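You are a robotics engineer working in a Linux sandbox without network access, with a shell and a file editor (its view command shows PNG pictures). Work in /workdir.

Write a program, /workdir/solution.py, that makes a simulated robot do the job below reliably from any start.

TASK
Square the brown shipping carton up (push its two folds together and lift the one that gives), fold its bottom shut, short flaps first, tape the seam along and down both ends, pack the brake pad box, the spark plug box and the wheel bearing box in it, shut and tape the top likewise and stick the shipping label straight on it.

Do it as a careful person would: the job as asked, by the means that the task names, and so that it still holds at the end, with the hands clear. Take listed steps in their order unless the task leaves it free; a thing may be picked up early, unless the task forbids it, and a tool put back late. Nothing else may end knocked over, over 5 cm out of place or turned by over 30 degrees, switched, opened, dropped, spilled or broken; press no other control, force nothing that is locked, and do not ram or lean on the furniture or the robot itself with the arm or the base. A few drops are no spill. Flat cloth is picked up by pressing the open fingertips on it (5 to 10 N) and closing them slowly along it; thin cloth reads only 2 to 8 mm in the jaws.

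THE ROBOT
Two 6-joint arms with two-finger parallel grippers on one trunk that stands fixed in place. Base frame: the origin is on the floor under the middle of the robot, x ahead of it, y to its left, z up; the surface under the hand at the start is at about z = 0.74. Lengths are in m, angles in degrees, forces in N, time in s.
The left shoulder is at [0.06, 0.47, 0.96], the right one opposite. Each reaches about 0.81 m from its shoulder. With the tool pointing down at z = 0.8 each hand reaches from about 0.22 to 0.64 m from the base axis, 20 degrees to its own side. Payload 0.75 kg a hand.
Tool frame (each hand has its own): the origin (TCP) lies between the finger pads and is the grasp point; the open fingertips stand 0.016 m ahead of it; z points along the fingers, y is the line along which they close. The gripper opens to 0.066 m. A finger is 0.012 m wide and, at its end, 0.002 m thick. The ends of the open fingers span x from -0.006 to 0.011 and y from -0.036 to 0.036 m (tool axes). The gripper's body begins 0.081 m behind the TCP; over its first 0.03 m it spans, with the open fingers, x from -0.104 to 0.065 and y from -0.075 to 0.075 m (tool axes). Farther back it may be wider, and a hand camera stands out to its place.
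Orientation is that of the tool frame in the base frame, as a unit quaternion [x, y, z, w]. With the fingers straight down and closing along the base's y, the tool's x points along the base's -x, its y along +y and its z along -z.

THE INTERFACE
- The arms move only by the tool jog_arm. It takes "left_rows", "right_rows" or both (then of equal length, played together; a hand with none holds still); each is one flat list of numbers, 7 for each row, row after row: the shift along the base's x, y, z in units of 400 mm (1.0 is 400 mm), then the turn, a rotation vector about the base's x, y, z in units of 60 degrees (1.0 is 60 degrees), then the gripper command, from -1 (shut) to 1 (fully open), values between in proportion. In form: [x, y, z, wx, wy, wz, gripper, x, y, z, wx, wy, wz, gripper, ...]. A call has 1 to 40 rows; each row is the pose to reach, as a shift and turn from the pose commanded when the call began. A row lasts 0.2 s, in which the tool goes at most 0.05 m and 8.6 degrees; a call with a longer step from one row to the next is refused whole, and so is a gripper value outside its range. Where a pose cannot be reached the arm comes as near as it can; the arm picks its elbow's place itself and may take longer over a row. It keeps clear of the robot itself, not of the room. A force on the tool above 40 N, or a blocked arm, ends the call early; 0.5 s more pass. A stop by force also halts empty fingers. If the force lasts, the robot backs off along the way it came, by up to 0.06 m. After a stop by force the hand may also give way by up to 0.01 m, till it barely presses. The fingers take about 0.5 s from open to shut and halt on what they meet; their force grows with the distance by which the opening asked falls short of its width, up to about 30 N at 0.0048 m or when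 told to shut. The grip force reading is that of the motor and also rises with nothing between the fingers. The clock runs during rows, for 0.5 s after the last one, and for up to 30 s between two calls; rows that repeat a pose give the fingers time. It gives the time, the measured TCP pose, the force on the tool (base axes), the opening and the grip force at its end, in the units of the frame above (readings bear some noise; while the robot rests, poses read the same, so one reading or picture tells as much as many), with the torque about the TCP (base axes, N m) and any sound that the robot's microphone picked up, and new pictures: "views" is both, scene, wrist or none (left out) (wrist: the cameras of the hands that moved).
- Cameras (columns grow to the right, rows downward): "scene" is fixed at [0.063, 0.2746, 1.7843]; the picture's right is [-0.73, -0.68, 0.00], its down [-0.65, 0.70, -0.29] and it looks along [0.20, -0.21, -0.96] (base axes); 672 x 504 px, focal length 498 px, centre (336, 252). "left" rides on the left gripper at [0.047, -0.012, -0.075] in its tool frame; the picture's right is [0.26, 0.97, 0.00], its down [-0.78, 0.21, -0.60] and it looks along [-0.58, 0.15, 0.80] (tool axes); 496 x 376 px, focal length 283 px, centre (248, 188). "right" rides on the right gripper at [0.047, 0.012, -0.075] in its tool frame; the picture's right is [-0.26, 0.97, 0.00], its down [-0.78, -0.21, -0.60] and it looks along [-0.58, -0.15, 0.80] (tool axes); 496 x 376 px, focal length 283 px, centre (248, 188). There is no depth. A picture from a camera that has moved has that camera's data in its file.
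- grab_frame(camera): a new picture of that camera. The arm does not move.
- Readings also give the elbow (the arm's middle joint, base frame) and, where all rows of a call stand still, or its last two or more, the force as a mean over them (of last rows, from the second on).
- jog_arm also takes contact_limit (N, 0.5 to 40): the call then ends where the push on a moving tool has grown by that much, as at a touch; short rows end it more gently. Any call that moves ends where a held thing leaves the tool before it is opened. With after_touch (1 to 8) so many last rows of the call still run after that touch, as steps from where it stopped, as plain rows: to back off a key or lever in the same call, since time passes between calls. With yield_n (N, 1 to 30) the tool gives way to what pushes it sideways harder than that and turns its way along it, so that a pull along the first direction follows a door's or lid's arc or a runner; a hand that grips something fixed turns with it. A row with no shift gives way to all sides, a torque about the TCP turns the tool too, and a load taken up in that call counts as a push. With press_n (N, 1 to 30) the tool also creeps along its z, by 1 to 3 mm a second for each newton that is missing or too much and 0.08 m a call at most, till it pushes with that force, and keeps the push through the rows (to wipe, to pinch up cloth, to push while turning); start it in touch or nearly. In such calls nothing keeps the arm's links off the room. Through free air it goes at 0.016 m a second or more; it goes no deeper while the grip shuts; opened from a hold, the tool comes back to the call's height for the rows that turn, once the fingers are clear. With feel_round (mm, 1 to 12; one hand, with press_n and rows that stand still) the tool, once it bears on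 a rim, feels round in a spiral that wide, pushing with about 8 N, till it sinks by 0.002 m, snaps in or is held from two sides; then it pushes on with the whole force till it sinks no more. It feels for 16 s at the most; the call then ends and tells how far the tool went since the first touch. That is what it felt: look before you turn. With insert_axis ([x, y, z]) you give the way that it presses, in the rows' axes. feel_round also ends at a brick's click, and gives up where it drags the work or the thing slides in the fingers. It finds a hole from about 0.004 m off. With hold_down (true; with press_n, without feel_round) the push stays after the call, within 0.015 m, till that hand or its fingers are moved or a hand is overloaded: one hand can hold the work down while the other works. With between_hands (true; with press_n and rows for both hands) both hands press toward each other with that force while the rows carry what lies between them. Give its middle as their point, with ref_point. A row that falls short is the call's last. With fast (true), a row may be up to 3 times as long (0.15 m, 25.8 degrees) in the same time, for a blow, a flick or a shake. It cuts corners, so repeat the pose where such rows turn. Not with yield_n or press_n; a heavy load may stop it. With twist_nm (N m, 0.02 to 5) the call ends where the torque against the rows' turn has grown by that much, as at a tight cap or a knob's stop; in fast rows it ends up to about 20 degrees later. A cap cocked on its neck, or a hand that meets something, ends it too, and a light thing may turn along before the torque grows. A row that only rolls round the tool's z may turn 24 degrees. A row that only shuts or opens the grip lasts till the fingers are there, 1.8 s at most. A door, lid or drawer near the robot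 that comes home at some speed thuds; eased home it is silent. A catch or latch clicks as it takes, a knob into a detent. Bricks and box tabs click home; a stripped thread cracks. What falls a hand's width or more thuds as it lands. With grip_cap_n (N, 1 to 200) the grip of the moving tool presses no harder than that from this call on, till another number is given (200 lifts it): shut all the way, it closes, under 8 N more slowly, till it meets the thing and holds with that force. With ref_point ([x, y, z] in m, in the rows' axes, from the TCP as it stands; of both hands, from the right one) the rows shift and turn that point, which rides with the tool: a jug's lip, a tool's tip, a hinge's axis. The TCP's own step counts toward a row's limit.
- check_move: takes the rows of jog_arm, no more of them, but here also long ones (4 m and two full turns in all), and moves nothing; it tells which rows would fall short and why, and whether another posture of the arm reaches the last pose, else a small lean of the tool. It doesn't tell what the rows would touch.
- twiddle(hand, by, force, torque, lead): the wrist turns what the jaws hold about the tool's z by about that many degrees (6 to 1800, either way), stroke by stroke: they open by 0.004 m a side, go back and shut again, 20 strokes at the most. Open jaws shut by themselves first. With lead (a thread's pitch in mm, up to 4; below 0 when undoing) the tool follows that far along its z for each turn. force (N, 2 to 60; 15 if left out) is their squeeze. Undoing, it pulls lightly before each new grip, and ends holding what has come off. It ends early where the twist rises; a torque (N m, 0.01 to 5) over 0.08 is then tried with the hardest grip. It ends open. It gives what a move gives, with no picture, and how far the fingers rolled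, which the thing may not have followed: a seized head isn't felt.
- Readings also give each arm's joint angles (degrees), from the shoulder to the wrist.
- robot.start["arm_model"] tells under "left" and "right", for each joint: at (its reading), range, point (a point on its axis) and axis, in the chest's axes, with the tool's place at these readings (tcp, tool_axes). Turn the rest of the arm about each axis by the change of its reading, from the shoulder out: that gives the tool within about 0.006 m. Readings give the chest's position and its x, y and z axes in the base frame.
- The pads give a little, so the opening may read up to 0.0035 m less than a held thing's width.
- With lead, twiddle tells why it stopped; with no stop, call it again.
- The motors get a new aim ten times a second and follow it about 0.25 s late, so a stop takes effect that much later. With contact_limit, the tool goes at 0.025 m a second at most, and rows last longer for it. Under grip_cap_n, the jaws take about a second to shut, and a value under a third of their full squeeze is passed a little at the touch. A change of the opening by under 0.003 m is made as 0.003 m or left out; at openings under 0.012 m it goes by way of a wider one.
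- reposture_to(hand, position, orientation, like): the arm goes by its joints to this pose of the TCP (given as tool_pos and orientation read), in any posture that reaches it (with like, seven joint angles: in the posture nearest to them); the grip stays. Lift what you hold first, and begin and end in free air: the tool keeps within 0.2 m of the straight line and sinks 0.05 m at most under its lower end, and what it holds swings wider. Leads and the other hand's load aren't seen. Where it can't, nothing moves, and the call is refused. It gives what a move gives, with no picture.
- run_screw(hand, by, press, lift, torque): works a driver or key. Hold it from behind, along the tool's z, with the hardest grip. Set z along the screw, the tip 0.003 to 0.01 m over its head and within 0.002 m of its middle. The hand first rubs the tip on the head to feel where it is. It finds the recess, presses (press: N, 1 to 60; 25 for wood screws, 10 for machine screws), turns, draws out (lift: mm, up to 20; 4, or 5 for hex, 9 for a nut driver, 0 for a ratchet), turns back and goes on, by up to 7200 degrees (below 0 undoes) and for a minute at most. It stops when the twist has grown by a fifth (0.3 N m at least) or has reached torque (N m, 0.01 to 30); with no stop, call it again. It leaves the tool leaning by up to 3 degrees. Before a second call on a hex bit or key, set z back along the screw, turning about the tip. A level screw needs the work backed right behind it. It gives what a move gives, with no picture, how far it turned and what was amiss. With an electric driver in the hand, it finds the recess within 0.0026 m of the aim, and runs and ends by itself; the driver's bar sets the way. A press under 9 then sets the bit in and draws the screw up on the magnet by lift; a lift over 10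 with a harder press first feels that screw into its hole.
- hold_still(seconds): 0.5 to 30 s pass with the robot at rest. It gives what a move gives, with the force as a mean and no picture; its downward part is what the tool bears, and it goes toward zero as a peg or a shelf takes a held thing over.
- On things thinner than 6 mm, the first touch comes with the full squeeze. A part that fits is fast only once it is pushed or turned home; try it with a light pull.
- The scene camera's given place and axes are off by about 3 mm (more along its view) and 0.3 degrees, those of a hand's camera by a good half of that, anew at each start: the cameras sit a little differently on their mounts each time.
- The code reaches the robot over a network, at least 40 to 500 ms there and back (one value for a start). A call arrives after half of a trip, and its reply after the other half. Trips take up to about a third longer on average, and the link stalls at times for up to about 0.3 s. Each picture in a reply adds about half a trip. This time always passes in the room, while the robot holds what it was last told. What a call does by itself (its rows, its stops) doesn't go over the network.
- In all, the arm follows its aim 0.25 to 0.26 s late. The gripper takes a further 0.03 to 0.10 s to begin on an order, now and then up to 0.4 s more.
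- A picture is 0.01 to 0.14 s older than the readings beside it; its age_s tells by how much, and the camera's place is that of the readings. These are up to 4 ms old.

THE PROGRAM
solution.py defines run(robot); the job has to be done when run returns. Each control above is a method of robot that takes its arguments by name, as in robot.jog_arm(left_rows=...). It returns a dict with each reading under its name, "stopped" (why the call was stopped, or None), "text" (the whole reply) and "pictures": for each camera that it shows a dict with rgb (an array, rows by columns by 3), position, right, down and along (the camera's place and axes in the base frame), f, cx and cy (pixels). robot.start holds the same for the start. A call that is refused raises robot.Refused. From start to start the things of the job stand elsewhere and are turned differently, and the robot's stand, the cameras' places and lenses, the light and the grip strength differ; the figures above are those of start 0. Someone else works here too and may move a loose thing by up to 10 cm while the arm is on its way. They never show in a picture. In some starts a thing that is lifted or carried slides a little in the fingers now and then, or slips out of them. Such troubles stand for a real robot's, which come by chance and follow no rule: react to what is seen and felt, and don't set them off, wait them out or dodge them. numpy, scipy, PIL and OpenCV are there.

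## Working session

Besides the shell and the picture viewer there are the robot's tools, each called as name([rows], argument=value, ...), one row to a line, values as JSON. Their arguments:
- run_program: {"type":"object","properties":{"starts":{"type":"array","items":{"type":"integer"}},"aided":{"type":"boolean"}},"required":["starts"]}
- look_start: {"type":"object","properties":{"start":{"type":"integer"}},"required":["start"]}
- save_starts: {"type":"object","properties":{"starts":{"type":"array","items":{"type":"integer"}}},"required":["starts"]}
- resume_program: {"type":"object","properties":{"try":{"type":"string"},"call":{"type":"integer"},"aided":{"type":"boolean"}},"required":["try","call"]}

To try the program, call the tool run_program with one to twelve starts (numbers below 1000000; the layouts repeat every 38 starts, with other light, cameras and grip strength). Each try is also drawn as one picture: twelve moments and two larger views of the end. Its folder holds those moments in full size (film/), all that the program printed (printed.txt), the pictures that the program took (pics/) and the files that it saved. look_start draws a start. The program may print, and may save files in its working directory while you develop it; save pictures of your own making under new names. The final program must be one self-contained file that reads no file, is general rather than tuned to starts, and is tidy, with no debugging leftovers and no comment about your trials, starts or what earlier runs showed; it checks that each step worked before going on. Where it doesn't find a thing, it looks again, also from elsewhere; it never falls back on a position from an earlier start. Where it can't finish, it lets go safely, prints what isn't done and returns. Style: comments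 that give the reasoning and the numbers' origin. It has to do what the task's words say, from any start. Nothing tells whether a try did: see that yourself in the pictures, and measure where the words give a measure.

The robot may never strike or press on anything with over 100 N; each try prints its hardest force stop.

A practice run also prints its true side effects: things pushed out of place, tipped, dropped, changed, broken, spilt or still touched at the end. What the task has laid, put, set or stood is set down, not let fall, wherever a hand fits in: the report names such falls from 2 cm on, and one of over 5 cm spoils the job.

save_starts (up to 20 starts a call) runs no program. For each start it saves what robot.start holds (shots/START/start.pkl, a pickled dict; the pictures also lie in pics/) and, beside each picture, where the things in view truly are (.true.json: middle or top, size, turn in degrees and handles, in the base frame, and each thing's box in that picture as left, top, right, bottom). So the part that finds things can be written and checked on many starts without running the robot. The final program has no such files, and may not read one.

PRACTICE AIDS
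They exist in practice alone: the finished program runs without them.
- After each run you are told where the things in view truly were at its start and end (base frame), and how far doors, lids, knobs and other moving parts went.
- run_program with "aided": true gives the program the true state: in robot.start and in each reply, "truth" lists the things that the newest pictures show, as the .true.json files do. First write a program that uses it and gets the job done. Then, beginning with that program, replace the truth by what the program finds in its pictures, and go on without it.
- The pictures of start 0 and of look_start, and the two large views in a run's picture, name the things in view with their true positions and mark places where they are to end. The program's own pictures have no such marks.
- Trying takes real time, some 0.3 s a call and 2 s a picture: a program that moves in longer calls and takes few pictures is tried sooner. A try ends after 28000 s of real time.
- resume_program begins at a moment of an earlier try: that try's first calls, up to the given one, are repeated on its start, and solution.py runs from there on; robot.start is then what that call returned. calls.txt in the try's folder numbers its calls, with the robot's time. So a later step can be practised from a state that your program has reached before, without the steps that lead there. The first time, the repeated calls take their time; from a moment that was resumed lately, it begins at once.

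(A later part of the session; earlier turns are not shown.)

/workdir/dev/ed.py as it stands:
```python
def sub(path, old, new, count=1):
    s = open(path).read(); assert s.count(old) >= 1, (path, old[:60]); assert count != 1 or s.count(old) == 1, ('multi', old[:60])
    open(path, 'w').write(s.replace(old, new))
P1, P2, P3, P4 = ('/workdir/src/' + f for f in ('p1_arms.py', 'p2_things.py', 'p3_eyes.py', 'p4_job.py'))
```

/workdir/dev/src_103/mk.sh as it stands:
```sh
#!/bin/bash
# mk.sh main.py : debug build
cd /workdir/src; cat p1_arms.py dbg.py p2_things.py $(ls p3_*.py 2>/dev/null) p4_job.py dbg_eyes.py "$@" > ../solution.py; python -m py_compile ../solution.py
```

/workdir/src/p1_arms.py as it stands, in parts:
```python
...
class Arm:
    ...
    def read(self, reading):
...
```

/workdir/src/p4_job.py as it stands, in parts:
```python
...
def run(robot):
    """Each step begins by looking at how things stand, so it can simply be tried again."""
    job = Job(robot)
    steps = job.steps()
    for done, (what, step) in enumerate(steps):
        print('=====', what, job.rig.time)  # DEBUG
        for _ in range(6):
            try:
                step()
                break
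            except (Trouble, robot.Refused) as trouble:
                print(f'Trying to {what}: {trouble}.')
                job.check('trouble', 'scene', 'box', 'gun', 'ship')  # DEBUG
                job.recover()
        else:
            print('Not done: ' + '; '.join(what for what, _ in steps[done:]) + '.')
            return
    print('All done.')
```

```bash
cd /workdir && cat src/head.py && cat src/p1_arms.py
```

```text
"""Square up a shipping carton, tape its bottom, pack three boxes, tape its top and label it.

The arms are soft, and their force readings are mostly friction. So pushes are made with a model of
the joints' give, and a touch is told by how far a hand stays behind its aim. Things are found by
fitting their outlines to coloured regions in the pictures, and the tape is followed by ear.
Lengths are in m, angles in degrees, forces in N.
"""
import functools
import math
import re

import cv2
import numpy as np
from scipy import ndimage, optimize
from scipy.spatial.transform import Rotation

X, Y, Z = np.eye(3)
TABLE = 0.74
OPEN = 0.066


class Trouble(Exception):
    """A step did not go as it should."""


class Halted(Trouble):
    """The robot ended a move early."""


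# ------------------------------------------------------------------ geometry

def unit(v):
    return np.asarray(v, float) / np.linalg.norm(v)


def rot(axis, degrees):
    return Rotation.from_rotvec(unit(axis) * math.radians(degrees)).as_matrix()


def sin(degrees):
    return math.sin(math.radians(degrees))


def cos(degrees):
    return math.cos(math.radians(degrees))


def heading(degrees):
    return np.array([cos(degrees), sin(degrees), 0.0])


def azimuth(v):
    return math.degrees(math.atan2(v[1], v[0]))


def wrap(degrees, period=360.0):
    return (degrees + period / 2) % period - period / 2


def turn_between(a, b):
    """Rotation vector, in degrees, that takes orientation a to b."""
    return np.degrees(Rotation.from_matrix(b @ a.T).as_rotvec())


def turned(axes, by):
    return Rotation.from_rotvec(np.radians(by)).as_matrix() @ axes


DOWN = np.diag([-1.0, 1.0, -1.0])
TIP = np.array([0.0, 0.0, 0.0155])      # the ends of the shut fingers, in the tool frame


def tilt(toward, lean, roll=0.0):
    """Fingers leaning off straight down so that they point toward an azimuth.
    Roll 0: jaws side by side, camera underneath; +-90: one jaw over the other."""
    return rot(Z, toward) @ rot(Y, -lean) @ DOWN @ rot(Z, roll)


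def at(point, axes, offset=TIP):
    """The tool pose that puts a point of the tool at a place."""
    return np.asarray(point, float) - axes @ offset, axes


def jaw(axes, toward, back=0.0, opening=OPEN):
    """The tool-frame place of the end of that open finger which lies toward a direction;
    with back, of a point that far up its outer face, which slopes by 24 degrees."""
    return np.array([0, (opening / 2 + 0.445 * back) * np.sign(axes[:, 1] @ toward), TIP[2] - back])


# ------------------------------------------------------------------ the arms

# Link lengths and joint ranges as robot.start["arm_model"] gives them.
UPPER, FORE, HAND, ELBOW_OFFSET = 0.3059, 0.300, 0.1998, 11.31
REACH = UPPER + FORE - 0.013        # of the wrist, short of a straight elbow
JOINT_RANGE = np.array([[-175, 175], [-104, 70], [2, 178], [-175, 175], [-105, 126], [-175, 175]])
# How far each joint stays behind its command by friction (degrees) and how far it gives
# (degrees per N m). These and the weights in Arm.sag are fitted to the joints' readings.
FRICTION = np.array([0.27, 0.50, 0.42, 0.11, 0.11, 0.28])
SOFTNESS = np.array([0.82, 0.30, 0.30, 0.75, 0.30, 2.0])
JOINT_ERRORS = np.array([1.0, 0.4, 0.4, 2.5, 2.0, 3.0])      # by about so many degrees the joints' readings are off


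def joint_room(q):
    return np.minimum(q - JOINT_RANGE[:, 0], JOINT_RANGE[:, 1] - q).min()


class Arm:
    """One arm's readings, and a model of it that tells which command brings the tool to a pose
    with a given push. The joints are so soft (up to 6 mm for each newton) that a push is best
    made by adding the joints' give to the command."""

    def __init__(self, name, reading):
        self.name = name
        self.side = 1 if name == 'left' else -1
        self.shoulder = np.array([0.06, 0.47 * self.side, 0.96])
        self.errors = np.zeros(6)       # what the joints truly stand at, less what they read
        self.read(reading)
        self.grip = self.width
        self.slack = np.zeros(6)
        self.push = np.zeros(3)         # the force that the tool is to exert,
        self.contact = TIP              # at this point of the tool
        self.load, self.load_at = 0.0, np.zeros(3)
        self.holding = None
        self.learn()

    def read(self, reading):
        self.told = np.array(reading[self.name + '_tool_pos'], float), Rotation.from_quat(reading[self.name + '_orientation']).as_matrix()
        self.force = np.array(reading[self.name + '_wrist_force'], float)
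        self.width = reading[self.name + '_width']
        q = np.delete(reading[self.name + '_joint angles'], 2).astype(float)
        q[[0, 3, 5]] *= -self.side      # the left arm counts its rolling joints the other way
        self.joints = self.inverse(*self.told, q) + self.errors
        self.pos, self.axes = self.forward(self.joints)

    def correct(self, errors):
        self.errors, self.joints = self.errors + errors, self.joints + errors
        self.aim = self.pos, self.axes = self.forward(self.joints)

    def carried(self, eye, axes, q, change):
        """Where the hand's camera gets to when the joints change from q."""
        (pos, hand), (new_pos, new_hand) = self.forward(q), self.forward(q + change)
        return new_pos + new_hand @ hand.T @ (eye - pos), axes @ hand @ new_hand.T

    def point(self):
        return self.pos + self.axes @ self.contact

    def lag(self):
        """How far the contact point stays behind its aim."""
        return self.aim[0] + self.aim[1] @ self.contact - self.point()

    def forward(self, q):
        waist = rot(Z, q[0])
        fore = waist @ rot(Y, q[1] + q[2])
        axes = fore @ rot(Z, q[3]) @ rot(Y, q[4]) @ rot(Z, q[5])
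        elbow = self.shoulder + UPPER * (waist @ rot(Y, q[1] + ELBOW_OFFSET))[:, 2]
        return elbow + FORE * fore[:, 2] + HAND * axes[:, 2], axes

    def inverse(self, pos, axes, near=None):
        w = pos - HAND * axes[:, 2] - self.shoulder
        d = min(np.linalg.norm(w), UPPER + FORE - 1e-6)
        waist = azimuth(w)
        pitch = math.degrees(math.atan2(math.hypot(w[0], w[1]), w[2]))
        upper = pitch - math.degrees(math.acos((UPPER ** 2 + d * d - FORE ** 2) / (2 * UPPER * d)))
        fore = pitch + math.degrees(math.acos((FORE ** 2 + d * d - UPPER ** 2) / (2 * FORE * d)))
        m = (rot(Z, waist) @ rot(Y, fore)).T @ axes
        wrist = np.degrees([math.atan2(m[1, 2], m[0, 2]), math.acos(np.clip(m[2, 2], -1, 1)),
                            math.atan2(m[2, 1], -m[2, 0])])
        if near is not None:            # the wrist reaches each orientation in two ways
            both = [near[3:] + wrap(c - near[3:]) for c in (wrist, wrist * [1, -1, 1] + [180, 0, 180])]
            wrist = min(both, key=lambda c: np.abs(c - near[3:]).sum())
        return np.r_[waist, upper - ELBOW_OFFSET, fore - upper + ELBOW_OFFSET, wrist]

    def within_reach(self, pos, axes, *rest, about=np.zeros(3)):
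        """The same pose, with the hand leaning about one of its points till the wrist can get there."""
        for _ in range(100):
            wrist = pos - HAND * axes[:, 2] - self.shoulder
            if np.linalg.norm(wrist) <= REACH:
                break
            pos, axes = at(pos + axes @ about, rot(np.cross(axes @ (about + HAND * Z), wrist), 0.5) @ axes, about)
        return (pos, axes, *rest)

    def posture(self, poses):
        """The joint angles for the first of these poses from which the arm can follow them all,
        and the room in degrees that is left to the joints' ends on the way."""
        q = self.inverse(*poses[0][:2])
        choices = []
        for first in (q, np.r_[q[:3], wrap(q[3:] * [1, -1, 1] + [180, 0, 180])]):
            now, room = first, np.inf
            for pose in poses:
                now = self.inverse(*pose[:2], now)
                room = min(room, joint_room(now - self.errors))
            choices.append((first, room))
        return min(choices, key=lambda c: abs(c[0][3]) + 22 * max(0, 8 - c[1]))

    def sag(self, q):
        """Degrees to add to each joint to make up for the arm's weight."""
        upper, fore, roll, bend = q[1] + ELBOW_OFFSET, q[1] + q[2], q[3], q[4]
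        elbow, wrist = UPPER * sin(upper), FORE * sin(fore)
        hand = HAND * (sin(fore) * cos(bend) + cos(fore) * cos(roll) * sin(bend))
        return np.array([0, -2.9 * elbow - 1.8 * wrist - 1.3 * hand, -1.8 * wrist - 1.0 * hand,
                         2.5 * HAND * sin(fore) * sin(roll) * sin(bend),
                         -1.6 * HAND * (cos(fore) * sin(bend) + sin(fore) * cos(roll) * cos(bend)), 0])

    def levers(self, q, offset):
        """Metres that a point of the tool moves for a radian of each joint."""
        places = np.array([pos + axes @ offset for pos, axes in map(self.forward, q + 0.01 * np.eye(7, 6, -1))])
        return (places[1:] - places[0]) / math.radians(0.01)

    def give(self):
        """Metres that the contact point gives for each newton, as a matrix."""
        levers = self.levers(self.joints, self.contact)
        return levers.T @ np.diag(np.radians(SOFTNESS)) @ levers

    def lead(self, q, slack, push):
        """The command under which the joints come to rest at q."""
        q = q + self.sag(q) + slack
        if push.any():
            q = q + SOFTNESS * (self.levers(q, self.contact) @ push)
        if self.load:
            q = q + SOFTNESS * self.levers(q, self.load_at)[:, 2] * self.load
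        return self.forward(q - self.errors)

    def follow(self, pos, axes, before):
        """The joint angles for the next pose of a path. With the wrist nearly straight, its two rolling
        joints would whirl against each other, and the robot gives up. One can stand in for the other
        there, so they are kept slow and off their ends at the cost of a slight turn of the hand."""
        q = self.inverse(pos, axes, before)
        pace, limit = 8 + abs(q[4]), 172 - 30 / (1 + abs(q[4]))
        low, high = np.clip(JOINT_RANGE + [2, -2], -limit, limit).T + self.errors
        roll = np.clip(q[3], before[3] - pace, before[3] + pace)
        last = q[5] + (q[3] - roll) * cos(q[4])
        roll = np.clip(roll + (last - np.clip(last, low[5], high[5])) * cos(q[4]), low[3], high[3])
        eased = np.clip(np.r_[q[:3], roll, q[4] * cos(q[3] - roll), q[5] + (q[3] - roll) * cos(q[4])], low, high)
        if not np.allclose(eased, q): CLIPS.append((self.name, np.round(q), np.round(eased)))  # DEBUG
        return q if np.allclose(eased, q) else self.shift_to(pos, eased)

    def steps(self, path):
        """Commands for a dense path of (pos, axes, opening, push)."""
        before, slack, out = self.inverse(*self.aim, self.joints), self.slack, []
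        for pos, axes, grip, push in path:
            q = self.follow(pos, axes, before)
            slack = np.clip(slack + 15 * (q - before), -FRICTION, FRICTION)
            before = q
            out.append((*self.lead(q, slack, push), grip, push, slack, self.forward(q)))
        return out

    def shift_to(self, pos, q):
        """Bring the tool to a place by the shoulder and elbow alone, keeping off their ends and
        keeping the wrist from over the shoulder, where the arm would whirl round."""
        now = q.copy()
        for _ in range(6):
            pos = pos + max(0, 0.09 - UPPER * sin(now[1] + ELBOW_OFFSET) - FORE * sin(now[1] + now[2])) * heading(now[0])
            levers = self.levers(now, np.zeros(3))[:3]
            now[:3] += np.degrees(np.linalg.solve(levers @ levers.T + 0.002 * np.eye(3), levers @ (pos - self.forward(now)[0])))
            now = np.clip(now, np.minimum(q, JOINT_RANGE[:, 0] + 20), np.maximum(q, JOINT_RANGE[:, 1] - 20))
        return now

    def way_to(self, pos, q):
        """Poses that take the tool to a place in a straight line while the wrist's joints turn
        evenly to those of q. Unlike an even turn of the tool, this can pass a straight wrist. It has to do so
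        briskly, with the other joints at rest, or the robot begins to whirl the wrist round the other way."""
        start = self.inverse(*self.aim, self.joints)
        count = math.ceil(max(np.abs(q - start).sum() / 9, np.linalg.norm(pos - self.aim[0]) / 0.04, 1))
        # A load is eased into motion and out of it.
        shares = np.sin(np.linspace(0, np.pi / 2, 2 * count + 2)) ** 2 if self.load else np.linspace(0, 1, count + 1)
        way = np.r_[start, self.aim[0]] + np.outer(shares[1:], np.r_[q - start, pos - self.aim[0]])
        if start[4] * q[4] < 0 and abs(q[4] - start[4]) > 16:
            passed = np.argmax(way[:, 4] * q[4] > 0)
            way[:-1, 4] = np.sign(way[:-1, 4]) * np.maximum(np.abs(way[:-1, 4]), 12)
            way = np.insert(way, [passed] * 3, way[passed], axis=0)
            way[passed:passed + 3, 4] = np.sign(q[4]) * np.array([-12, -4, 4])
        return [self.forward(self.shift_to(step[6:], step[:6])) for step in way]

    def over(self, pos, axes, height):
        """That far above a pose, with the wrist's joints as they are there."""
        return self.forward(self.shift_to(pos + height * Z, self.inverse(pos, axes, self.joints)))

    def learn(self):
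        """In free air, whatever is left between aim and reading is an error in the estimate of
        the robot's command, from which all rows count."""
        self.command = self.lead(self.joints, self.slack, self.push)
        self.aim = (self.pos, self.axes)

    def unload(self):
        self.holding, self.load, self.contact = None, 0.0, TIP

    def rebase(self):
        """After a stop the robot takes the measured pose as its command."""
        self.command, self.aim = self.told, (self.pos, self.axes)
        self.push = np.zeros(3)
        self.slack = np.clip(-self.sag(self.joints), -FRICTION, FRICTION)


class Rig:
    """Moves both arms along waypoints (pos, axes, opening, push); None keeps a value."""

    def __init__(self, robot):
        self.robot = robot
        self.left, self.right = self.arms = Arm('left', robot.start), Arm('right', robot.start)
        self.heard = []
        self.scene_error = np.zeros(3)      # of that camera's given place
        self.time = robot.start['time_s']  # DEBUG

    def note(self, reading):
        for arm in self.arms:
            arm.read(reading)
        self.heard += re.findall(r'\w+', ' '.join(re.findall(r'heard: (.*)', reading['text'])))
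        self.time = reading['time_s']  # DEBUG
        remark(reading)  # DEBUG

    def move(self, paths, speed=0.15, turn=35.0, touching=False, wait=0, **options):
        if not paths:
            return
        paths = {a: [w] if isinstance(w, tuple) else list(w) for a, w in paths.items()}
        dense = {a: [] for a in paths}
        now = {a: (*a.aim, a.grip, a.push) for a in paths}
        for i in range(max(map(len, paths.values()))):
            goal = {a: tuple(old if new is None else np.asarray(new, float)
                             for old, new in zip(now[a], (*w[min(i, len(w) - 1)], None, None, None)))
                    for a, w in paths.items()}
            turns = {a: turn_between(now[a][1], goal[a][1]) for a in paths}
            seconds = max(max(np.linalg.norm(goal[a][0] - now[a][0]) / speed, np.linalg.norm(turns[a]) / turn,
                              np.linalg.norm(goal[a][3] - now[a][3]) / 15) for a in paths)
            count = max(1, math.ceil(seconds / 0.2 - 1e-6))
            for a in paths:
                for f in np.arange(1, count + 1) / count:
                    pos, grip, push = (now[a][k] + f * (goal[a][k] - now[a][k]) for k in (0, 2, 3))
                    dense[a].append(a.within_reach(pos, turned(now[a][1], f * turns[a]), grip, push))
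            now = goal
        self.play({a: a.steps(dense[a] + dense[a][-1:] * wait) for a in paths}, options)
        if not touching:
            for a in paths:
                a.learn()

    def play(self, wanted, options, patience=4):
        clips()  # DEBUG
        steps, last = {a: [] for a in wanted}, {a: a.command for a in wanted}
        for row in zip(*wanted.values()):       # a row may be 0.05 m and 8.6 degrees long
            row = dict(zip(wanted, row))
            turns = {a: turn_between(last[a][1], row[a][1]) for a in row}
            count = max(math.ceil(max(np.linalg.norm(row[a][0] - last[a][0]) / 0.049,
                                      np.linalg.norm(turns[a]) / 8.5, 0.1)) for a in row)
            for a in row:
                steps[a] += [(last[a][0] + f * (row[a][0] - last[a][0]), turned(last[a][1], f * turns[a]), *row[a][2:])
                             for f in np.arange(1, count + 1) / count]
            last = row
        total, first = len(next(iter(steps.values()))), 0
        while first < total:
            end = first + 1                     # a call takes 40 rows, and turns of under 180 degrees
            while end < min(total, first + 40) and all(
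                    np.linalg.norm(turn_between(a.command[1], steps[a][end][1])) < 170 for a in steps):
                end += 1
            rows = {a.name + '_rows': [float(x) for pos, axes, grip, *_ in steps[a][first:end]
                                       for x in (*(pos - a.command[0]) / 0.4, *turn_between(a.command[1], axes) / 60,
                                                 np.clip(2 * grip / OPEN - 1, -1, 1))] for a in steps}
            reading = self.robot.jog_arm(**rows, **options)
            self.note(reading)
            short = re.search(r'(left|right) hand out of reach.*?row (\d+)(?:.*short by ([\d.]+) m)?', reading['text'])
            if short:
                end = first + int(short.group(2))
            for a in steps:
                pos, axes, a.grip, a.push, a.slack, a.aim = steps[a][end - 1]
                a.command = (pos, axes)
            if reading['stopped']:
                for a in steps:
                    a.rebase()
                why = str(reading['stopped'])
                if 'left the tool' not in why:
                    raise Halted(why)
                for a in steps:
                    if a.holding and a.name + ' hand' in why:
                        a.unload()
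                        raise Halted(why)
                row = first + int(re.search(r'row (\d+)', why).group(1)) - 1        # nothing was meant to be held
                return self.play({a: steps[a][min(row, total - 1):] for a in steps}, options, patience)
            if short:                           # that ended the call; the rows after it may well be reached
                getattr(self, short.group(1)).learn()
                if patience <= 0:
                    raise Halted(short.group())
                return self.play({a: steps[a][end:] for a in steps}, options, patience - min(float(short.group(3) or 1) / 0.03, 1))
            first = end

    def travel(self, goals, above=0.0, then=None):
        """Go through free air to the first of each arm's poses, in a posture that suits them all, or to a height
        above it and then to another. The hand may roll right round on the way; it has done so at the first height."""
        goals = {a: [a.within_reach(*pose) for pose in ([g] if isinstance(g, tuple) else g)] for a, g in goals.items()}
        postures = {a: a.posture(g)[0] for a, g in goals.items()}

        def go(height):
            self.move({a: [(*pose, *g[0][2:3]) for pose in a.way_to(g[0][0] + height * Z, postures[a])] for a, g in goals.items()},
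                      speed=0.25, turn=42)

        go(above)
        for a, q in postures.items():
            if abs(q[4]) > 15 and abs(a.joints[3] - q[3]) > 90:     # the wrist went round the other way
                print('REPOSTURE', a.name, np.round(a.joints), np.round(q))  # DEBUG
                self.note(self.robot.reposture_to(
                    hand=a.name, position=a.command[0].tolist(), orientation=Rotation.from_matrix(a.command[1]).as_quat().tolist(),
                    like=np.insert(q * [-a.side, 1, 1, -a.side, 1, -a.side], 2, 0).tolist()))
                a.learn()
        if then is not None:
            go(then)

    def hoist(self, arm, height):
        """Raise a hand by the shoulder and elbow alone."""
        self.move({arm: arm.way_to(arm.aim[0] + height * Z, arm.joints)}, speed=0.2)

    def place(self, paths, within=0.0012, **options):
        """Move through free air, and correct until the readings are on the last waypoint."""
        self.move(paths, **options)
        goals = {a: (w if isinstance(w, tuple) else w[-1])[:2] for a, w in paths.items()}
        for limit in (0.03, 0.015, 0.012, 0.01):
            miss = {a: np.linalg.norm(g[0] - a.pos) for a, g in goals.items()}
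            if max(miss.values()) > limit:
                raise Halted('a hand does not get to its place')
            if max(miss.values()) > within and limit > 0.01:
                self.move({a: g for a, g in goals.items() if miss[a] > within})

    def lower(self, arm, pose):
        """Slowly, and stopping at a touch, for someone may have moved a thing under the hand."""
        self.move({arm: pose}, speed=0.025, contact_limit=22)
        self.place({arm: pose})

    def set_down(self, poses, heights):
        """Go down through poses(height) till the hands stay behind, as the table bears their load. Gives the last height."""
        def lag():
            return np.mean([arm.lag()[2] for arm in poses(0)])

        hanging = lag()
        for height in heights:
            self.move(poses(height), speed=0.02, touching=True)
            print('set down', height, round(1000 * (lag() - hanging)), [np.round(a.force) for a in poses(0)])  # DEBUG
            if lag() < hanging - 0.004:
                break
        return height

    def grip(self, arm, opening, newtons=200):
        self.move({arm: (None, None, opening)}, touching=True, wait=6 if newtons < 200 else 4, grip_cap_n=newtons)

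    def wait(self, seconds):
        self.note(self.robot.hold_still(seconds=seconds))

    def look(self, camera='scene'):
        """A picture, with the camera's pose corrected."""
        picture = self.robot.grab_frame(camera=camera)['pictures'][camera]
        eye, axes = np.array(picture['position'], float), np.array([picture[k] for k in ('right', 'down', 'along')], float)
        if camera == 'scene':
            eye += self.scene_error
        else:
            arm = getattr(self, camera)
            eye, axes = arm.carried(eye, axes, arm.joints - arm.errors, arm.errors)
        return {**picture, 'position': eye, 'right': axes[0], 'down': axes[1], 'along': axes[2]}
```

```bash
cd /workdir && cat dev/ed.py && cat dev/full.py && python - <<'E'
exec(open('/workdir/dev/ed.py').read())
sub(P4, """            except (Trouble, robot.Refused) as trouble:
                print(f'Trying to {what}: {trouble}.')""", """            except (Trouble, robot.Refused, ValueError) as trouble:     # the last, from a fit that has nothing to go by
                print(f'Trying to {what}: {trouble}.')""")
E
src/mk.sh /workdir/dev/full.py && cat dev/s2.sh && cat dev/vstat.py
```

```text
def sub(path, old, new, count=1):
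    s = open(path).read(); assert s.count(old) >= 1, (path, old[:60]); assert count != 1 or s.count(old) == 1, ('multi', old[:60])
    open(path, 'w').write(s.replace(old, new))
P1, P2, P3, P4 = ('/workdir/src/' + f for f in ('p1_arms.py', 'p2_things.py', 'p3_eyes.py', 'p4_job.py'))
run = guarded(run)
#!/bin/bash
# shorter summary: without the tape details
python /workdir/dev/s.py "$@" | sed -E 's/ (n[0-9]|far-[0-9.]+)\([^)]*\)/ /g; s/ rol \[[^]]*\] [0-9.]+//g; s/ back\([^)]*\)//g; s/R\(right hand out of \)/Rr/g; s/R\(left hand out of r\)/Rl/g; s/ [bt][SL]\([^)]*\)//g; s/ in[0-9.]+//g; s/sight\([0-9]+ (-?[0-9]+) [0-9]+\)/s\1/g; s/table \[[^]]*\]//; s/ +/ /g' | tr -d '\n' | sed 's/##/\n##/g'; echo
import re, glob, sys, numpy as np
rows = []
for f in sorted(sum((glob.glob(f'/workdir/runs/{r}_start*/printed.txt') for r in sys.argv[1:]), [])):
    cur = None; stage = ''
    for l in open(f):
        if l.startswith('====='): stage = l.split()[3][0] if 'tape' in l else ''
        m = re.match(r'-- (.*?) \| rol (\S+) (\S+) (\S+) \| F (\S+) (\S+) (\S+) \| TRUE (\S+) (\S+) (\S+) psi (\S+) hv (\S+) t(\d+)', l)
        if not m: continue
        k = m.group(1); vals = list(map(float, m.groups()[1:]))
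        if k == 'sight': cur = {'n': f.split('/')[-2].replace('_start', ':') + stage}
        if cur is None: continue
        cur[k] = vals
        if k.startswith('-85'): rows.append(cur)
keys = ['sight', '102 30 9', '100 8 9 -1 9', '55 8 9 -2 9', '0 8 9 -2 9', '-50 8 9 -2 9', '-85 8 9 -2 9']
A = np.array([[r[k] for k in keys] for r in rows])
if __name__ == '__main__':
    print(len(A)); np.set_printoptions(precision=1, suppress=True, linewidth=200)
    for name, j in (('true v', 7), ('read v', 1), ('hv', 10), ('t', 11), ('true u', 6)): print(name, A[..., j].mean(0), A[..., j].std(0))
    D = A[..., 7] - A[..., 1]; D = D - D[:, :1]; print('true-read', D.mean(0), D.std(0))
    for r, a in sorted(zip(rows, A), key=lambda x: x[1][-1, 7]):
        if abs(a[-1, 7]) > 8: print(r['n'], 'v', a[:, 7], 'read', a[:, 1] - a[0, 1], 'hv', a[[0, 1, 2, -1], 10], 't', a[[0, 1, 2, -1], 11], 'psi', a[[1, 2, -1], 9])
```

run_program(starts=[1,29,20,1026,1032,1036,1035,14], aided=true)

```text
start 1: the program ran to its end; ended at 1815 s after 738 calls; force stops 0; side effects: none; picture: runs/115_start1/film.png
truly, at the start (base frame, m): brown shipping carton middle [0.358, 0.055, 0.742], turned -90.0 degrees; brake pad box middle [0.321, 0.306, 0.755], turned 114.0 degrees; brown shipping carton inside top [0.313, 0.055, 0.828], turned -90.0 degrees; spark plug box middle [0.223, 0.28, 0.752], turned -94.0 degrees; wheel bearing box middle [0.223, -0.34, 0.752], turned -84.0 degrees; shipping label middle [0.443, 0.305, 0.815], turned -90.0 degrees; brown shipping carton back wall middle [0.358, -0.115, 0.752], turned to 178.0 degrees (shut 90.0, open 0.0); brown shipping carton back bottom flap middle [0.264, -0.115, 0.752], turned to 0.0 degrees (shut 90.0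, open 0.0); label feeder middle [0.469, 0.305, 0.777], turned -90.0 degrees; brown shipping carton back top flap middle [0.452, -0.115, 0.752], turned to 0.0 degrees (shut 90.0, open 0.0); brown shipping carton left wall middle [0.358, 0.09, 0.749], turned to 2.0 degrees (shut 90.0, open 0.0); brown shipping carton front bottom flap middle [0.264, 0.055, 0.742], turned to 0.0 degrees (shut 90.0, open 0.0); brown shipping carton front top flap middle [0.452, 0.055, 0.742], turned to 0.0 degrees (shut 90.0, open 0.0); brown shipping carton left bottom flap middle [0.268, 0.09, 0.749], turned to 0.0 degrees (shut 90.0, open 0.0); brown shipping carton left top flap middle [0.448, 0.09, 0.749], turned to 0.0 degrees (shut 90.0, open 0.0); red tape gun middle [0.382, -0.381, 0.769], turned 10.0 degrees
truly, at the end (base frame, m): shipping label middle [0.37, 0.027, 0.845], turned -107.0 degrees; red tape gun middle [0.421, -0.38, 0.769], turned 8.0 degrees
truly, parts that move: brown shipping carton back wall turns from 90 (shut) to 0 (open) degrees: 178 at the start, 45 to 178 on the way, 92.2 at the end; brown shipping carton back bottom flap turns from 90 (shut) to 0 (open) degrees: 0 at the start, -2.8 to 90.4 on the way, 90 at the end; brown shipping carton back top flap turns from 90 (shut) to 0 (open) degrees: 0 at the start, -1.2 to 90.4 on the way, 90.3 at the end; brown shipping carton left wall turns from 90 (shut) to 0 (open) degrees: 2 at the start, 2 to 135 on the way, 87.8 at the end; brown shipping carton front bottom flap turns from 90 (shut) to 0 (open) degrees: 0 at the start, -4.6 to 90.4 on the way, 90 at the end; brown shipping carton front top flap turns from 90 (shut) to 0 (open) degrees: 0 at the start, -1.6 to 90.4 on the way, 90.2 at the end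; brown shipping carton left bottom flap turns from 90 (shut) to 0 (open) degrees: 0 at the start, 0 to 153.5 on the way, 89.7 at the end; brown shipping carton left top flap turns from 90 (shut) to 0 (open) degrees: 0 at the start, 0 to 153.5 on the way, 93.7 at the end

start 29: the program ran to its end; ended at 1308 s after 669 calls; force stops 0; side effects: none; picture: runs/115_start29/film.png
truly, at the start (base frame, m): brown shipping carton middle [0.467, 0.087, 0.742], turned -94.0 degrees; brake pad box middle [0.437, 0.303, 0.755], turned 132.0 degrees; brown shipping carton inside top [0.423, 0.09, 0.828], turned -94.0 degrees; spark plug box middle [0.394, 0.446, 0.752], turned -49.0 degrees; wheel bearing box middle [0.307, -0.273, 0.752], turned -85.0 degrees; shipping label middle [0.592, 0.348, 0.815], turned -84.0 degrees; brown shipping carton back bottom flap middle [0.36, -0.075, 0.752], turned to 0.0 degrees (shut 90.0, open 0.0); brown shipping carton back wall middle [0.454, -0.083, 0.752], turned to 178.0 degrees (shut 90.0, open 0.0); brown shipping carton front bottom flap middle [0.373, 0.094, 0.742], turned to 0.0 degrees (shut 90.0, open 0.0); brown shipping carton left bottom flap middle [0.38, 0.129, 0.749], turned to 0.0 degrees (shut 90.0, open 0.0); brown shipping carton back top flap middle [0.547, -0.09, 0.752], turned to 0.0 degrees (shut 90.0, open 0.0); brown shipping carton left wall middle [0.47, 0.122, 0.749], turned to 2.0 degrees (shut 90.0, open 0.0); brown shipping carton front top flap middle [0.561, 0.079, 0.742], turned to 0.0 degrees (shut 90.0, open 0.0); brown shipping carton left top flap middle [0.559, 0.115, 0.749], turned to 0.0 degrees (shut 90.0, open 0.0); label feeder middle [0.618, 0.351, 0.777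], turned -84.0 degrees; red tape gun middle [0.518, -0.322, 0.769], turned 9.0 degrees
truly, at the end (base frame, m): shipping label middle [0.371, 0.037, 0.845], turned -107.0 degrees
truly, parts that move: brown shipping carton back bottom flap turns from 90 (shut) to 0 (open) degrees: 0 at the start, -1.8 to 90.5 on the way, 90 at the end; brown shipping carton back wall turns from 90 (shut) to 0 (open) degrees: 178 at the start, 45 to 178 on the way, 92.3 at the end; brown shipping carton front bottom flap turns from 90 (shut) to 0 (open) degrees: 0 at the start, -3.5 to 90.5 on the way, 90 at the end; brown shipping carton left bottom flap turns from 90 (shut) to 0 (open) degrees: 0 at the start, 0 to 155.2 on the way, 89.7 at the end; brown shipping carton back top flap turns from 90 (shut) to 0 (open) degrees: 0 at the start, -1.2 to 90.4 on the way, 90.3 at the end; brown shipping carton left wall turns from 90 (shut) to 0 (open) degrees: 2 at the start, 2 to 135 on the way, 87.7 at the end; brown shipping carton front top flap turns from 90 (shut) to 0 (open) degrees: 0 at the start, -3.2 to 90.4 on the way, 90.3 at the end; brown shipping carton left top flap turns from 90 (shut) to 0 (open) degrees: 0 at the start, 0 to 153.8 on the way, 93.8 at the end

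start 20: the program ran to its end; ended at 1792 s after 795 calls; force stops 0; side effects: none; picture: runs/115_start20/film.png
truly, at the start (base frame, m): brown shipping carton middle [0.474, -0.029, 0.742], turned -77.0 degrees; brake pad box middle [0.362, 0.223, 0.755], turned 146.0 degrees; brown shipping carton inside top [0.431, -0.039, 0.828], turned -77.0 degrees; spark plug box middle [0.251, 0.296, 0.752], turned -73.0 degrees; wheel bearing box middle [0.273, -0.246, 0.752], turned -63.0 degrees; shipping label middle [0.525, 0.264, 0.815], turned -67.0 degrees; brown shipping carton left bottom flap middle [0.379, -0.015, 0.749], turned to 0.0 degrees (shut 90.0, open 0.0); brown shipping carton front bottom flap middle [0.383, -0.05, 0.742], turned to 0.0 degrees (shut 90.0, open 0.0); brown shipping carton left wall middle [0.467, 0.005, 0.749], turned to 2.0 degrees (shut 90.0, open 0.0); brown shipping carton back bottom flap middle [0.42, -0.216, 0.752], turned to 0.0 degrees (shut 90.0, open 0.0); brown shipping carton back wall middle [0.512, -0.195, 0.752], turned to 178.0 degrees (shut 90.0, open 0.0); brown shipping carton left top flap middle [0.554, 0.025, 0.749], turned to 0.0 degrees (shut 90.0, open 0.0); brown shipping carton front top flap middle [0.566, -0.009, 0.742], turned to 0.0 degrees (shut 90.0, open 0.0); brown shipping carton back top flap middle [0.603, -0.174, 0.752], turned to 0.0 degrees (shut 90.0, open 0.0); label feeder middle [0.549, 0.274, 0.777], turned -67.0 degrees; leaflet middle [0.744, -0.111, 0.873], turned -79.0 degrees
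truly, at the end (base frame, m): brown shipping carton middle [0.342, -0.103, 0.792], turned 160.0 degrees; shipping label middle [0.375, 0.028, 0.845], turned -111.0 degrees; red tape gun middle [0.45, -0.442, 0.769], turned 13.0 degrees
truly, parts that move: brown shipping carton left bottom flap turns from 90 (shut) to 0 (open) degrees: 0 at the start, 0 to 153.2 on the way, 89.7 at the end; brown shipping carton front bottom flap turns from 90 (shut) to 0 (open) degrees: 0 at the start, -6.6 to 90.4 on the way, 90 at the end; brown shipping carton left wall turns from 90 (shut) to 0 (open) degrees: 2 at the start, 2 to 135 on the way, 87.7 at the end; brown shipping carton back bottom flap turns from 90 (shut) to 0 (open) degrees: 0 at the start, -4.3 to 90.4 on the way, 90 at the end; brown shipping carton back wall turns from 90 (shut) to 0 (open) degrees: 178 at the start, 45 to 178 on the way, 92.3 at the end; brown shipping carton left top flap turns from 90 (shut) to 0 (open) degrees: 0 at the start, 0 to 154.2 on the way, 94 at the end; brown shipping carton front top flap turns from 90 (shut) to 0 (open) degrees: 0 at the start, -0.6 to 90.4 on the way, 90.3 at the end; brown shipping carton back top flap turns from 90 (shut) to 0 (open) degrees: 0 at the start, -1.5 to 90.4 on the way, 90.3 at the end

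start 1026: the program ran to its end; ended at 1329 s after 660 calls; force stops 0; side effects: none; picture: runs/115_start1026/film.png
truly, at the start (base frame, m): brake pad box middle [0.339, 0.373, 0.755], turned 102.0 degrees; brown shipping carton inside top [0.262, 0.083, 0.828], turned -59.0 degrees; spark plug box middle [0.229, 0.303, 0.752], turned -72.0 degrees; wheel bearing box middle [0.249, -0.267, 0.752], turned -99.0 degrees; shipping label middle [0.52, 0.364, 0.815], turned -82.0 degrees; brown shipping carton back bottom flap middle [0.307, -0.088, 0.752], turned to 0.0 degrees (shut 90.0, open 0.0); brown shipping carton back wall middle [0.388, -0.04, 0.752], turned to 178.0 degrees (shut 90.0, open 0.0); brown shipping carton front bottom flap middle [0.22, 0.058, 0.742], turned to 0.0 degrees (shut 90.0, open 0.0); brown shipping carton left top flap middle [0.36, 0.182, 0.749], turned to 0.0 degrees (shut 90.0, open 0.0); brown shipping carton left bottom flap middle [0.206, 0.09, 0.749], turned to 0.0 degrees (shut 90.0, open 0.0); brown shipping carton left wall middle [0.283, 0.136, 0.749], turned to 2.0 degrees (shut 90.0, open 0.0); label feeder middle [0.546, 0.367, 0.777], turned -82.0 degrees; brown shipping carton front top flap middle [0.381, 0.154, 0.742], turned to 0.0 degrees (shut 90.0, open 0.0); brown shipping carton back top flap middle [0.468, 0.008, 0.752], turned to 0.0 degrees (shut 90.0, open 0.0); red tape gun middle [0.389, -0.254, 0.769], turned 22.0 degrees
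truly, at the end (base frame, m): brown shipping carton middle [0.326, -0.095, 0.792], turned 159.0 degrees; shipping label middle [0.368, 0.027, 0.845], turned -112.0 degrees
truly, parts that move: brown shipping carton back bottom flap turns from 90 (shut) to 0 (open) degrees: 0 at the start, -3.5 to 90.4 on the way, 90 at the end; brown shipping carton back wall turns from 90 (shut) to 0 (open) degrees: 178 at the start, 45 to 178 on the way, 92.3 at the end; brown shipping carton front bottom flap turns from 90 (shut) to 0 (open) degrees: 0 at the start, -5.4 to 90.4 on the way, 90 at the end; brown shipping carton left top flap turns from 90 (shut) to 0 (open) degrees: 0 at the start, -2.3 to 153.1 on the way, 93.4 at the end; brown shipping carton left bottom flap turns from 90 (shut) to 0 (open) degrees: 0 at the start, 0 to 152.1 on the way, 89.7 at the end; brown shipping carton left wall turns from 90 (shut) to 0 (open) degrees: 2 at the start, 2 to 135 on the way, 87.7 at the end; brown shipping carton front top flap turns from 90 (shut) to 0 (open) degrees: 0 at the start, -6.3 to 90.4 on the way, 90.2 at the end; brown shipping carton back top flap turns from 90 (shut) to 0 (open) degrees: 0 at the start, 0 to 90.3 on the way, 90.3 at the end

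start 1032: the program ran to its end; ended at 1437 s after 675 calls; force stops 0; side effects: none; picture: runs/115_start1032/film.png
truly, at the start (base frame, m): brown shipping carton middle [0.431, 0.153, 0.742], turned -81.0 degrees; brake pad box middle [0.403, 0.4, 0.755], turned -114.0 degrees; brown shipping carton inside top [0.387, 0.146, 0.828], turned -81.0 degrees; spark plug box middle [0.28, 0.401, 0.752], turned -78.0 degrees; wheel bearing box middle [0.276, -0.197, 0.752], turned -74.0 degrees; shipping label middle [0.559, 0.395, 0.815], turned -121.0 degrees; brown shipping carton back bottom flap middle [0.365, -0.029, 0.752], turned to 0.0 degrees (shut 90.0, open 0.0); brown shipping carton front bottom flap middle [0.339, 0.139, 0.742], turned to 0.0 degrees (shut 90.0, open 0.0); brown shipping carton left bottom flap middle [0.337, 0.174, 0.749], turned to 0.0 degrees (shut 90.0, open 0.0); brown shipping carton back wall middle [0.458, -0.015, 0.752], turned to 178.0 degrees (shut 90.0, open 0.0); brown shipping carton left wall middle [0.426, 0.188, 0.749], turned to 2.0 degrees (shut 90.0, open 0.0); label feeder middle [0.581, 0.382, 0.777], turned -121.0 degrees; brown shipping carton back top flap middle [0.55, 0.0, 0.752], turned to 0.0 degrees (shut 90.0, open 0.0); brown shipping carton front top flap middle [0.524, 0.168, 0.742], turned to 0.0 degrees (shut 90.0, open 0.0); brown shipping carton left top flap middle [0.515, 0.202, 0.749], turned to 0.0 degrees (shut 90.0, open 0.0); red tape gun middle [0.433, -0.255, 0.769], turned 12.0 degrees
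truly, at the end (base frame, m): brown shipping carton middle [0.323, -0.095, 0.792], turned 158.0 degrees; shipping label middle [0.362, 0.025, 0.845], turned -114.0 degrees
truly, parts that move: brown shipping carton back bottom flap turns from 90 (shut) to 0 (open) degrees: 0 at the start, -2.5 to 90.4 on the way, 90 at the end; brown shipping carton front bottom flap turns from 90 (shut) to 0 (open) degrees: 0 at the start, -3.1 to 90.4 on the way, 90 at the end; brown shipping carton left bottom flap turns from 90 (shut) to 0 (open) degrees: 0 at the start, 0 to 153.9 on the way, 89.7 at the end; brown shipping carton back wall turns from 90 (shut) to 0 (open) degrees: 178 at the start, 45 to 178 on the way, 92.2 at the end; brown shipping carton left wall turns from 90 (shut) to 0 (open) degrees: 2 at the start, 2 to 135 on the way, 87.8 at the end; brown shipping carton back top flap turns from 90 (shut) to 0 (open) degrees: 0 at the start, -0.5 to 90.4 on the way, 90.3 at the end; brown shipping carton front top flap turns from 90 (shut) to 0 (open) degrees: 0 at the start, -5.7 to 90.3 on the way, 90.2 at the end; brown shipping carton left top flap turns from 90 (shut) to 0 (open) degrees: 0 at the start, 0 to 148.3 on the way, 90.4 at the end

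start 1036: the program ran to its end; ended at 1552 s after 690 calls; force stops 0; side effects: none; picture: runs/115_start1036/film.png
truly, at the start (base frame, m): brown shipping carton middle [0.358, 0.055, 0.742], turned -90.0 degrees; brake pad box middle [0.29, 0.387, 0.755], turned 132.0 degrees; brown shipping carton inside top [0.313, 0.055, 0.828], turned -90.0 degrees; spark plug box middle [0.238, 0.231, 0.752], turned -105.0 degrees; wheel bearing box middle [0.223, -0.34, 0.752], turned -84.0 degrees; shipping label middle [0.443, 0.305, 0.815], turned -90.0 degrees; label feeder middle [0.469, 0.305, 0.777], turned -90.0 degrees; brown shipping carton back bottom flap middle [0.264, -0.115, 0.752], turned to 0.0 degrees (shut 90.0, open 0.0); brown shipping carton back wall middle [0.358, -0.115, 0.752], turned to 178.0 degrees (shut 90.0, open 0.0); brown shipping carton front bottom flap middle [0.264, 0.055, 0.742], turned to 0.0 degrees (shut 90.0, open 0.0); brown shipping carton left bottom flap middle [0.268, 0.09, 0.749], turned to 0.0 degrees (shut 90.0, open 0.0); brown shipping carton left wall middle [0.358, 0.09, 0.749], turned to 2.0 degrees (shut 90.0, open 0.0); brown shipping carton back top flap middle [0.452, -0.115, 0.752], turned to 0.0 degrees (shut 90.0, open 0.0); brown shipping carton front top flap middle [0.452, 0.055, 0.742], turned to 0.0 degrees (shut 90.0, open 0.0); brown shipping carton left top flap middle [0.448, 0.09, 0.749], turned to 0.0 degrees (shut 90.0, open 0.0)
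truly, at the end (base frame, m): brown shipping carton middle [0.341, -0.087, 0.792], turned 161.0 degrees; shipping label middle [0.378, 0.038, 0.845], turned -110.0 degrees; red tape gun middle [0.411, -0.383, 0.769], turned 9.0 degrees
truly, parts that move: brown shipping carton back bottom flap turns from 90 (shut) to 0 (open) degrees: 0 at the start, -3.8 to 90.4 on the way, 90 at the end; brown shipping carton back wall turns from 90 (shut) to 0 (open) degrees: 178 at the start, 45 to 178 on the way, 92.3 at the end; brown shipping carton front bottom flap turns from 90 (shut) to 0 (open) degrees: 0 at the start, -6.6 to 90.4 on the way, 90 at the end; brown shipping carton left bottom flap turns from 90 (shut) to 0 (open) degrees: 0 at the start, 0 to 153.8 on the way, 89.7 at the end; brown shipping carton left wall turns from 90 (shut) to 0 (open) degrees: 2 at the start, 2 to 135 on the way, 87.7 at the end; brown shipping carton back top flap turns from 90 (shut) to 0 (open) degrees: 0 at the start, -0.6 to 90.4 on the way, 90.3 at the end; brown shipping carton front top flap turns from 90 (shut) to 0 (open) degrees: 0 at the start, -0.9 to 90.4 on the way, 90.3 at the end; brown shipping carton left top flap turns from 90 (shut) to 0 (open) degrees: 0 at the start, 0 to 153.6 on the way, 93.8 at the end

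start 1035: the program ran to its end; ended at 1396 s after 668 calls; force stops 0; side effects: none; picture: runs/115_start1035/film.png
truly, at the start (base frame, m): brown shipping carton middle [0.363, 0.169, 0.742], turned -78.0 degrees; brake pad box middle [0.427, 0.396, 0.755], turned -38.0 degrees; brown shipping carton inside top [0.32, 0.16, 0.828], turned -78.0 degrees; spark plug box middle [0.311, 0.361, 0.752], turned 68.0 degrees; wheel bearing box middle [0.264, -0.198, 0.752], turned -86.0 degrees; shipping label middle [0.559, 0.378, 0.815], turned -97.0 degrees; brown shipping carton back bottom flap middle [0.306, -0.016, 0.752], turned to 0.0 degrees (shut 90.0, open 0.0); brown shipping carton front bottom flap middle [0.272, 0.15, 0.742], turned to 0.0 degrees (shut 90.0, open 0.0); brown shipping carton back wall middle [0.398, 0.003, 0.752], turned to 178.0 degrees (shut 90.0, open 0.0); brown shipping carton left bottom flap middle [0.268, 0.185, 0.749], turned to 0.0 degrees (shut 90.0, open 0.0); brown shipping carton left wall middle [0.356, 0.203, 0.749], turned to 2.0 degrees (shut 90.0, open 0.0); brown shipping carton back top flap middle [0.49, 0.022, 0.752], turned to 0.0 degrees (shut 90.0, open 0.0); brown shipping carton front top flap middle [0.455, 0.188, 0.742], turned to 0.0 degrees (shut 90.0, open 0.0); brown shipping carton left top flap middle [0.444, 0.222, 0.749], turned to 0.0 degrees (shut 90.0, open 0.0); label feeder middle [0.585, 0.374, 0.777], turned -97.0 degrees; red tape gun middle [0.505, -0.258, 0.769], turned 5.0 degrees
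truly, at the end (base frame, m): shipping label middle [0.357, 0.018, 0.845], turned -112.0 degrees
truly, parts that move: brown shipping carton back bottom flap turns from 90 (shut) to 0 (open) degrees: 0 at the start, -1.8 to 90.4 on the way, 90 at the end; brown shipping carton front bottom flap turns from 90 (shut) to 0 (open) degrees: 0 at the start, -2.9 to 90.4 on the way, 90 at the end; brown shipping carton back wall turns from 90 (shut) to 0 (open) degrees: 178 at the start, 45 to 178 on the way, 92.3 at the end; brown shipping carton left bottom flap turns from 90 (shut) to 0 (open) degrees: 0 at the start, 0 to 154 on the way, 89.7 at the end; brown shipping carton left wall turns from 90 (shut) to 0 (open) degrees: 2 at the start, 2 to 135 on the way, 87.7 at the end; brown shipping carton back top flap turns from 90 (shut) to 0 (open) degrees: 0 at the start, -0.7 to 90.4 on the way, 90.3 at the end; brown shipping carton front top flap turns from 90 (shut) to 0 (open) degrees: 0 at the start, -2.6 to 90.4 on the way, 90.3 at the end; brown shipping carton left top flap turns from 90 (shut) to 0 (open) degrees: 0 at the start, 0 to 154.4 on the way, 94.2 at the end

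start 14: the program ran to its end; ended at 1483 s after 714 calls; force stops 0; side effects: none; picture: runs/115_start14/film.png
truly, at the start (base frame, m): brown shipping carton middle [0.408, 0.105, 0.742], turned -90.0 degrees; brake pad box middle [0.298, 0.289, 0.755], turned -132.0 degrees; brown shipping carton inside top [0.363, 0.105, 0.828], turned -90.0 degrees; spark plug box middle [0.37, 0.435, 0.752], turned 118.0 degrees; wheel bearing box middle [0.273, -0.29, 0.752], turned -84.0 degrees; shipping label middle [0.493, 0.355, 0.815], turned -90.0 degrees; brown shipping carton back bottom flap middle [0.314, -0.065, 0.752], turned to 0.0 degrees (shut 90.0, open 0.0); label feeder middle [0.519, 0.355, 0.777], turned -90.0 degrees; brown shipping carton back wall middle [0.408, -0.065, 0.752], turned to 178.0 degrees (shut 90.0, open 0.0); brown shipping carton front bottom flap middle [0.314, 0.105, 0.742], turned to 0.0 degrees (shut 90.0, open 0.0); brown shipping carton left bottom flap middle [0.318, 0.14, 0.749], turned to 0.0 degrees (shut 90.0, open 0.0); brown shipping carton left wall middle [0.408, 0.14, 0.749], turned to 2.0 degrees (shut 90.0, open 0.0); brown shipping carton back top flap middle [0.502, -0.065, 0.752], turned to 0.0 degrees (shut 90.0, open 0.0); brown shipping carton front top flap middle [0.502, 0.105, 0.742], turned to 0.0 degrees (shut 90.0, open 0.0); brown shipping carton left top flap middle [0.498, 0.14, 0.749], turned to 0.0 degrees (shut 90.0, open 0.0); red tape gun middle [0.432, -0.331, 0.769], turned 10.0 degrees
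truly, at the end (base frame, m): brown shipping carton middle [0.331, -0.084, 0.792], turned 163.0 degrees; shipping label middle [0.372, 0.039, 0.845], turned -108.0 degrees
truly, parts that move: brown shipping carton back bottom flap turns from 90 (shut) to 0 (open) degrees: 0 at the start, -2.6 to 90.4 on the way, 90 at the end; brown shipping carton back wall turns from 90 (shut) to 0 (open) degrees: 178 at the start, 45 to 178 on the way, 92.3 at the end; brown shipping carton front bottom flap turns from 90 (shut) to 0 (open) degrees: 0 at the start, -4.9 to 90.4 on the way, 90 at the end; brown shipping carton left bottom flap turns from 90 (shut) to 0 (open) degrees: 0 at the start, 0 to 154.1 on the way, 89.7 at the end; brown shipping carton left wall turns from 90 (shut) to 0 (open) degrees: 2 at the start, 2 to 135 on the way, 87.7 at the end; brown shipping carton back top flap turns from 90 (shut) to 0 (open) degrees: 0 at the start, -0.5 to 90.4 on the way, 90.3 at the end; brown shipping carton front top flap turns from 90 (shut) to 0 (open) degrees: 0 at the start, -1.4 to 90.4 on the way, 90.3 at the end; brown shipping carton left top flap turns from 90 (shut) to 0 (open) degrees: 0 at the start, 0 to 153.8 on the way, 93.8 at the end
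```

```bash
cd /workdir && for s in 1 29 20 1026 1032 1036 1035 14; do echo "## $s: $(grep -E '^Trying|^Not done|^All done|askew' runs/115_start$s/printed.txt | cut -c1-130 | tr '\n' '|')"; echo "   $(grep -E '^steer|^laid|^label' runs/115_start$s/printed.txt | cut -c1-28 | tr '\n' '|')"; done; sed -i "s/'102 30 9', '100 8 9 -1 9'/'111 30 9', '109 8 9 -1 9'/" dev/vstat.py; python dev/vstat.py 115; python dev/tapes.py 115
```

```text
## 1: Trying to tape the top: the tape has torn.|All done.|
   steer -10 -> 9|steer -3 -> 13|laid 0.0427|steer -9 -> 8|steer -5 -> 14|laid 0.03909999999999999|label [-4. 39.  0.] 1.3 1.0|
## 29: All done.|
   steer -7 -> 7|steer -4 -> 12|laid 0.040799999999999996|steer -7 -> 7|steer -10 -> 16|laid 0.03900000000000001|label [ 2. 45.  0.] -0.4 1.0|
## 20: Trying to turn the carton over: left hand out of reach, approached as far as the arm can: row 1 (row 1: the arm can't take that po|Trying to tape the top: the hand missed the handle.|Trying to tape the top: the hand missed the handle.|Trying to tape the top: the tape has torn.|All done.|
   steer 1 -> 1|steer 1 -> 2|laid 0.04440000000000001|steer -7 -> 7|steer -5 -> 12|laid 0.040799999999999996|label [-9. 48.  0.] -0.9 1.0|
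## 1026: All done.|
   steer -3 -> 4|steer -4 -> 9|laid 0.0382|steer -5 -> 5|steer -1 -> 8|laid 0.04169999999999999|label [-2. 42.  0.] -1.3 1.0|
## 1032: All done.|
   steer 3 -> -0|steer 3 -> 0|laid 0.040699999999999986|steer 0 -> 2|steer -1 -> 5|laid 0.040699999999999986|label [-2. 40.  0.] -2.7 1.0|
## 1036: All done.|
   steer -4 -> 5|steer -3 -> 9|laid 0.04440000000000001|steer -4 -> 5|steer -1 -> 8|laid 0.042599999999999985|label [-3. 44.  0.] -1.1 1.0|
## 1035: All done.|
   steer 2 -> 0|steer 2 -> 1|laid 0.0425|steer 14 -> -8|steer 6 -> -10|laid 0.040700000000000014|label [-4. 41.  0.] -2.3 1.0|
## 14: Trying to stick the label on: the label does not lie on the carton.|Trying to stick the label on: the label does not lie on the carton.|All done.|
   steer 0 -> 2|steer 1 -> 3|laid 0.04160000000000001|steer -5 -> 5|steer -3 -> 10|laid 0.04160000000000001|label [ 0. 42.  0.] -0.1 0.0|label [ 0. 42.  0.] -0.1 0.0|label [ 5. 44.  0.] -0.8 1.0|
16
true v [-2.2  1.1 -2.  -3.2 -1.5 -1.1 -0.1] [2.2 4.7 4.2 3.8 2.  2.1 2.3]
read v [-4.9  0.1  2.6  5.1  7.6  8.1  9. ] [9.  5.9 5.6 6.5 7.9 8.1 7.8]
hv [-10.2 -16.1 -14.2  -8.2  -5.6  -5.1  -3.9] [7.  3.5 3.5 6.4 8.5 8.6 8.5]
t [92.2 94.2 93.1 91.5 91.4 91.4 91.2] [1.9 1.6 1.5 2.2 2.2 2.2 2.1]
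true u [119.1 106.  100.6  43.1 -12.6 -62.6 -96.9] [3.6 3.4 4.1 2.8 2.7 3.3 3.2]
true-read [  0.   -1.6  -7.2 -10.9 -11.7 -11.8 -11.7] [ 0.   8.6  9.  11.1 11.4 12.  12.2]
```

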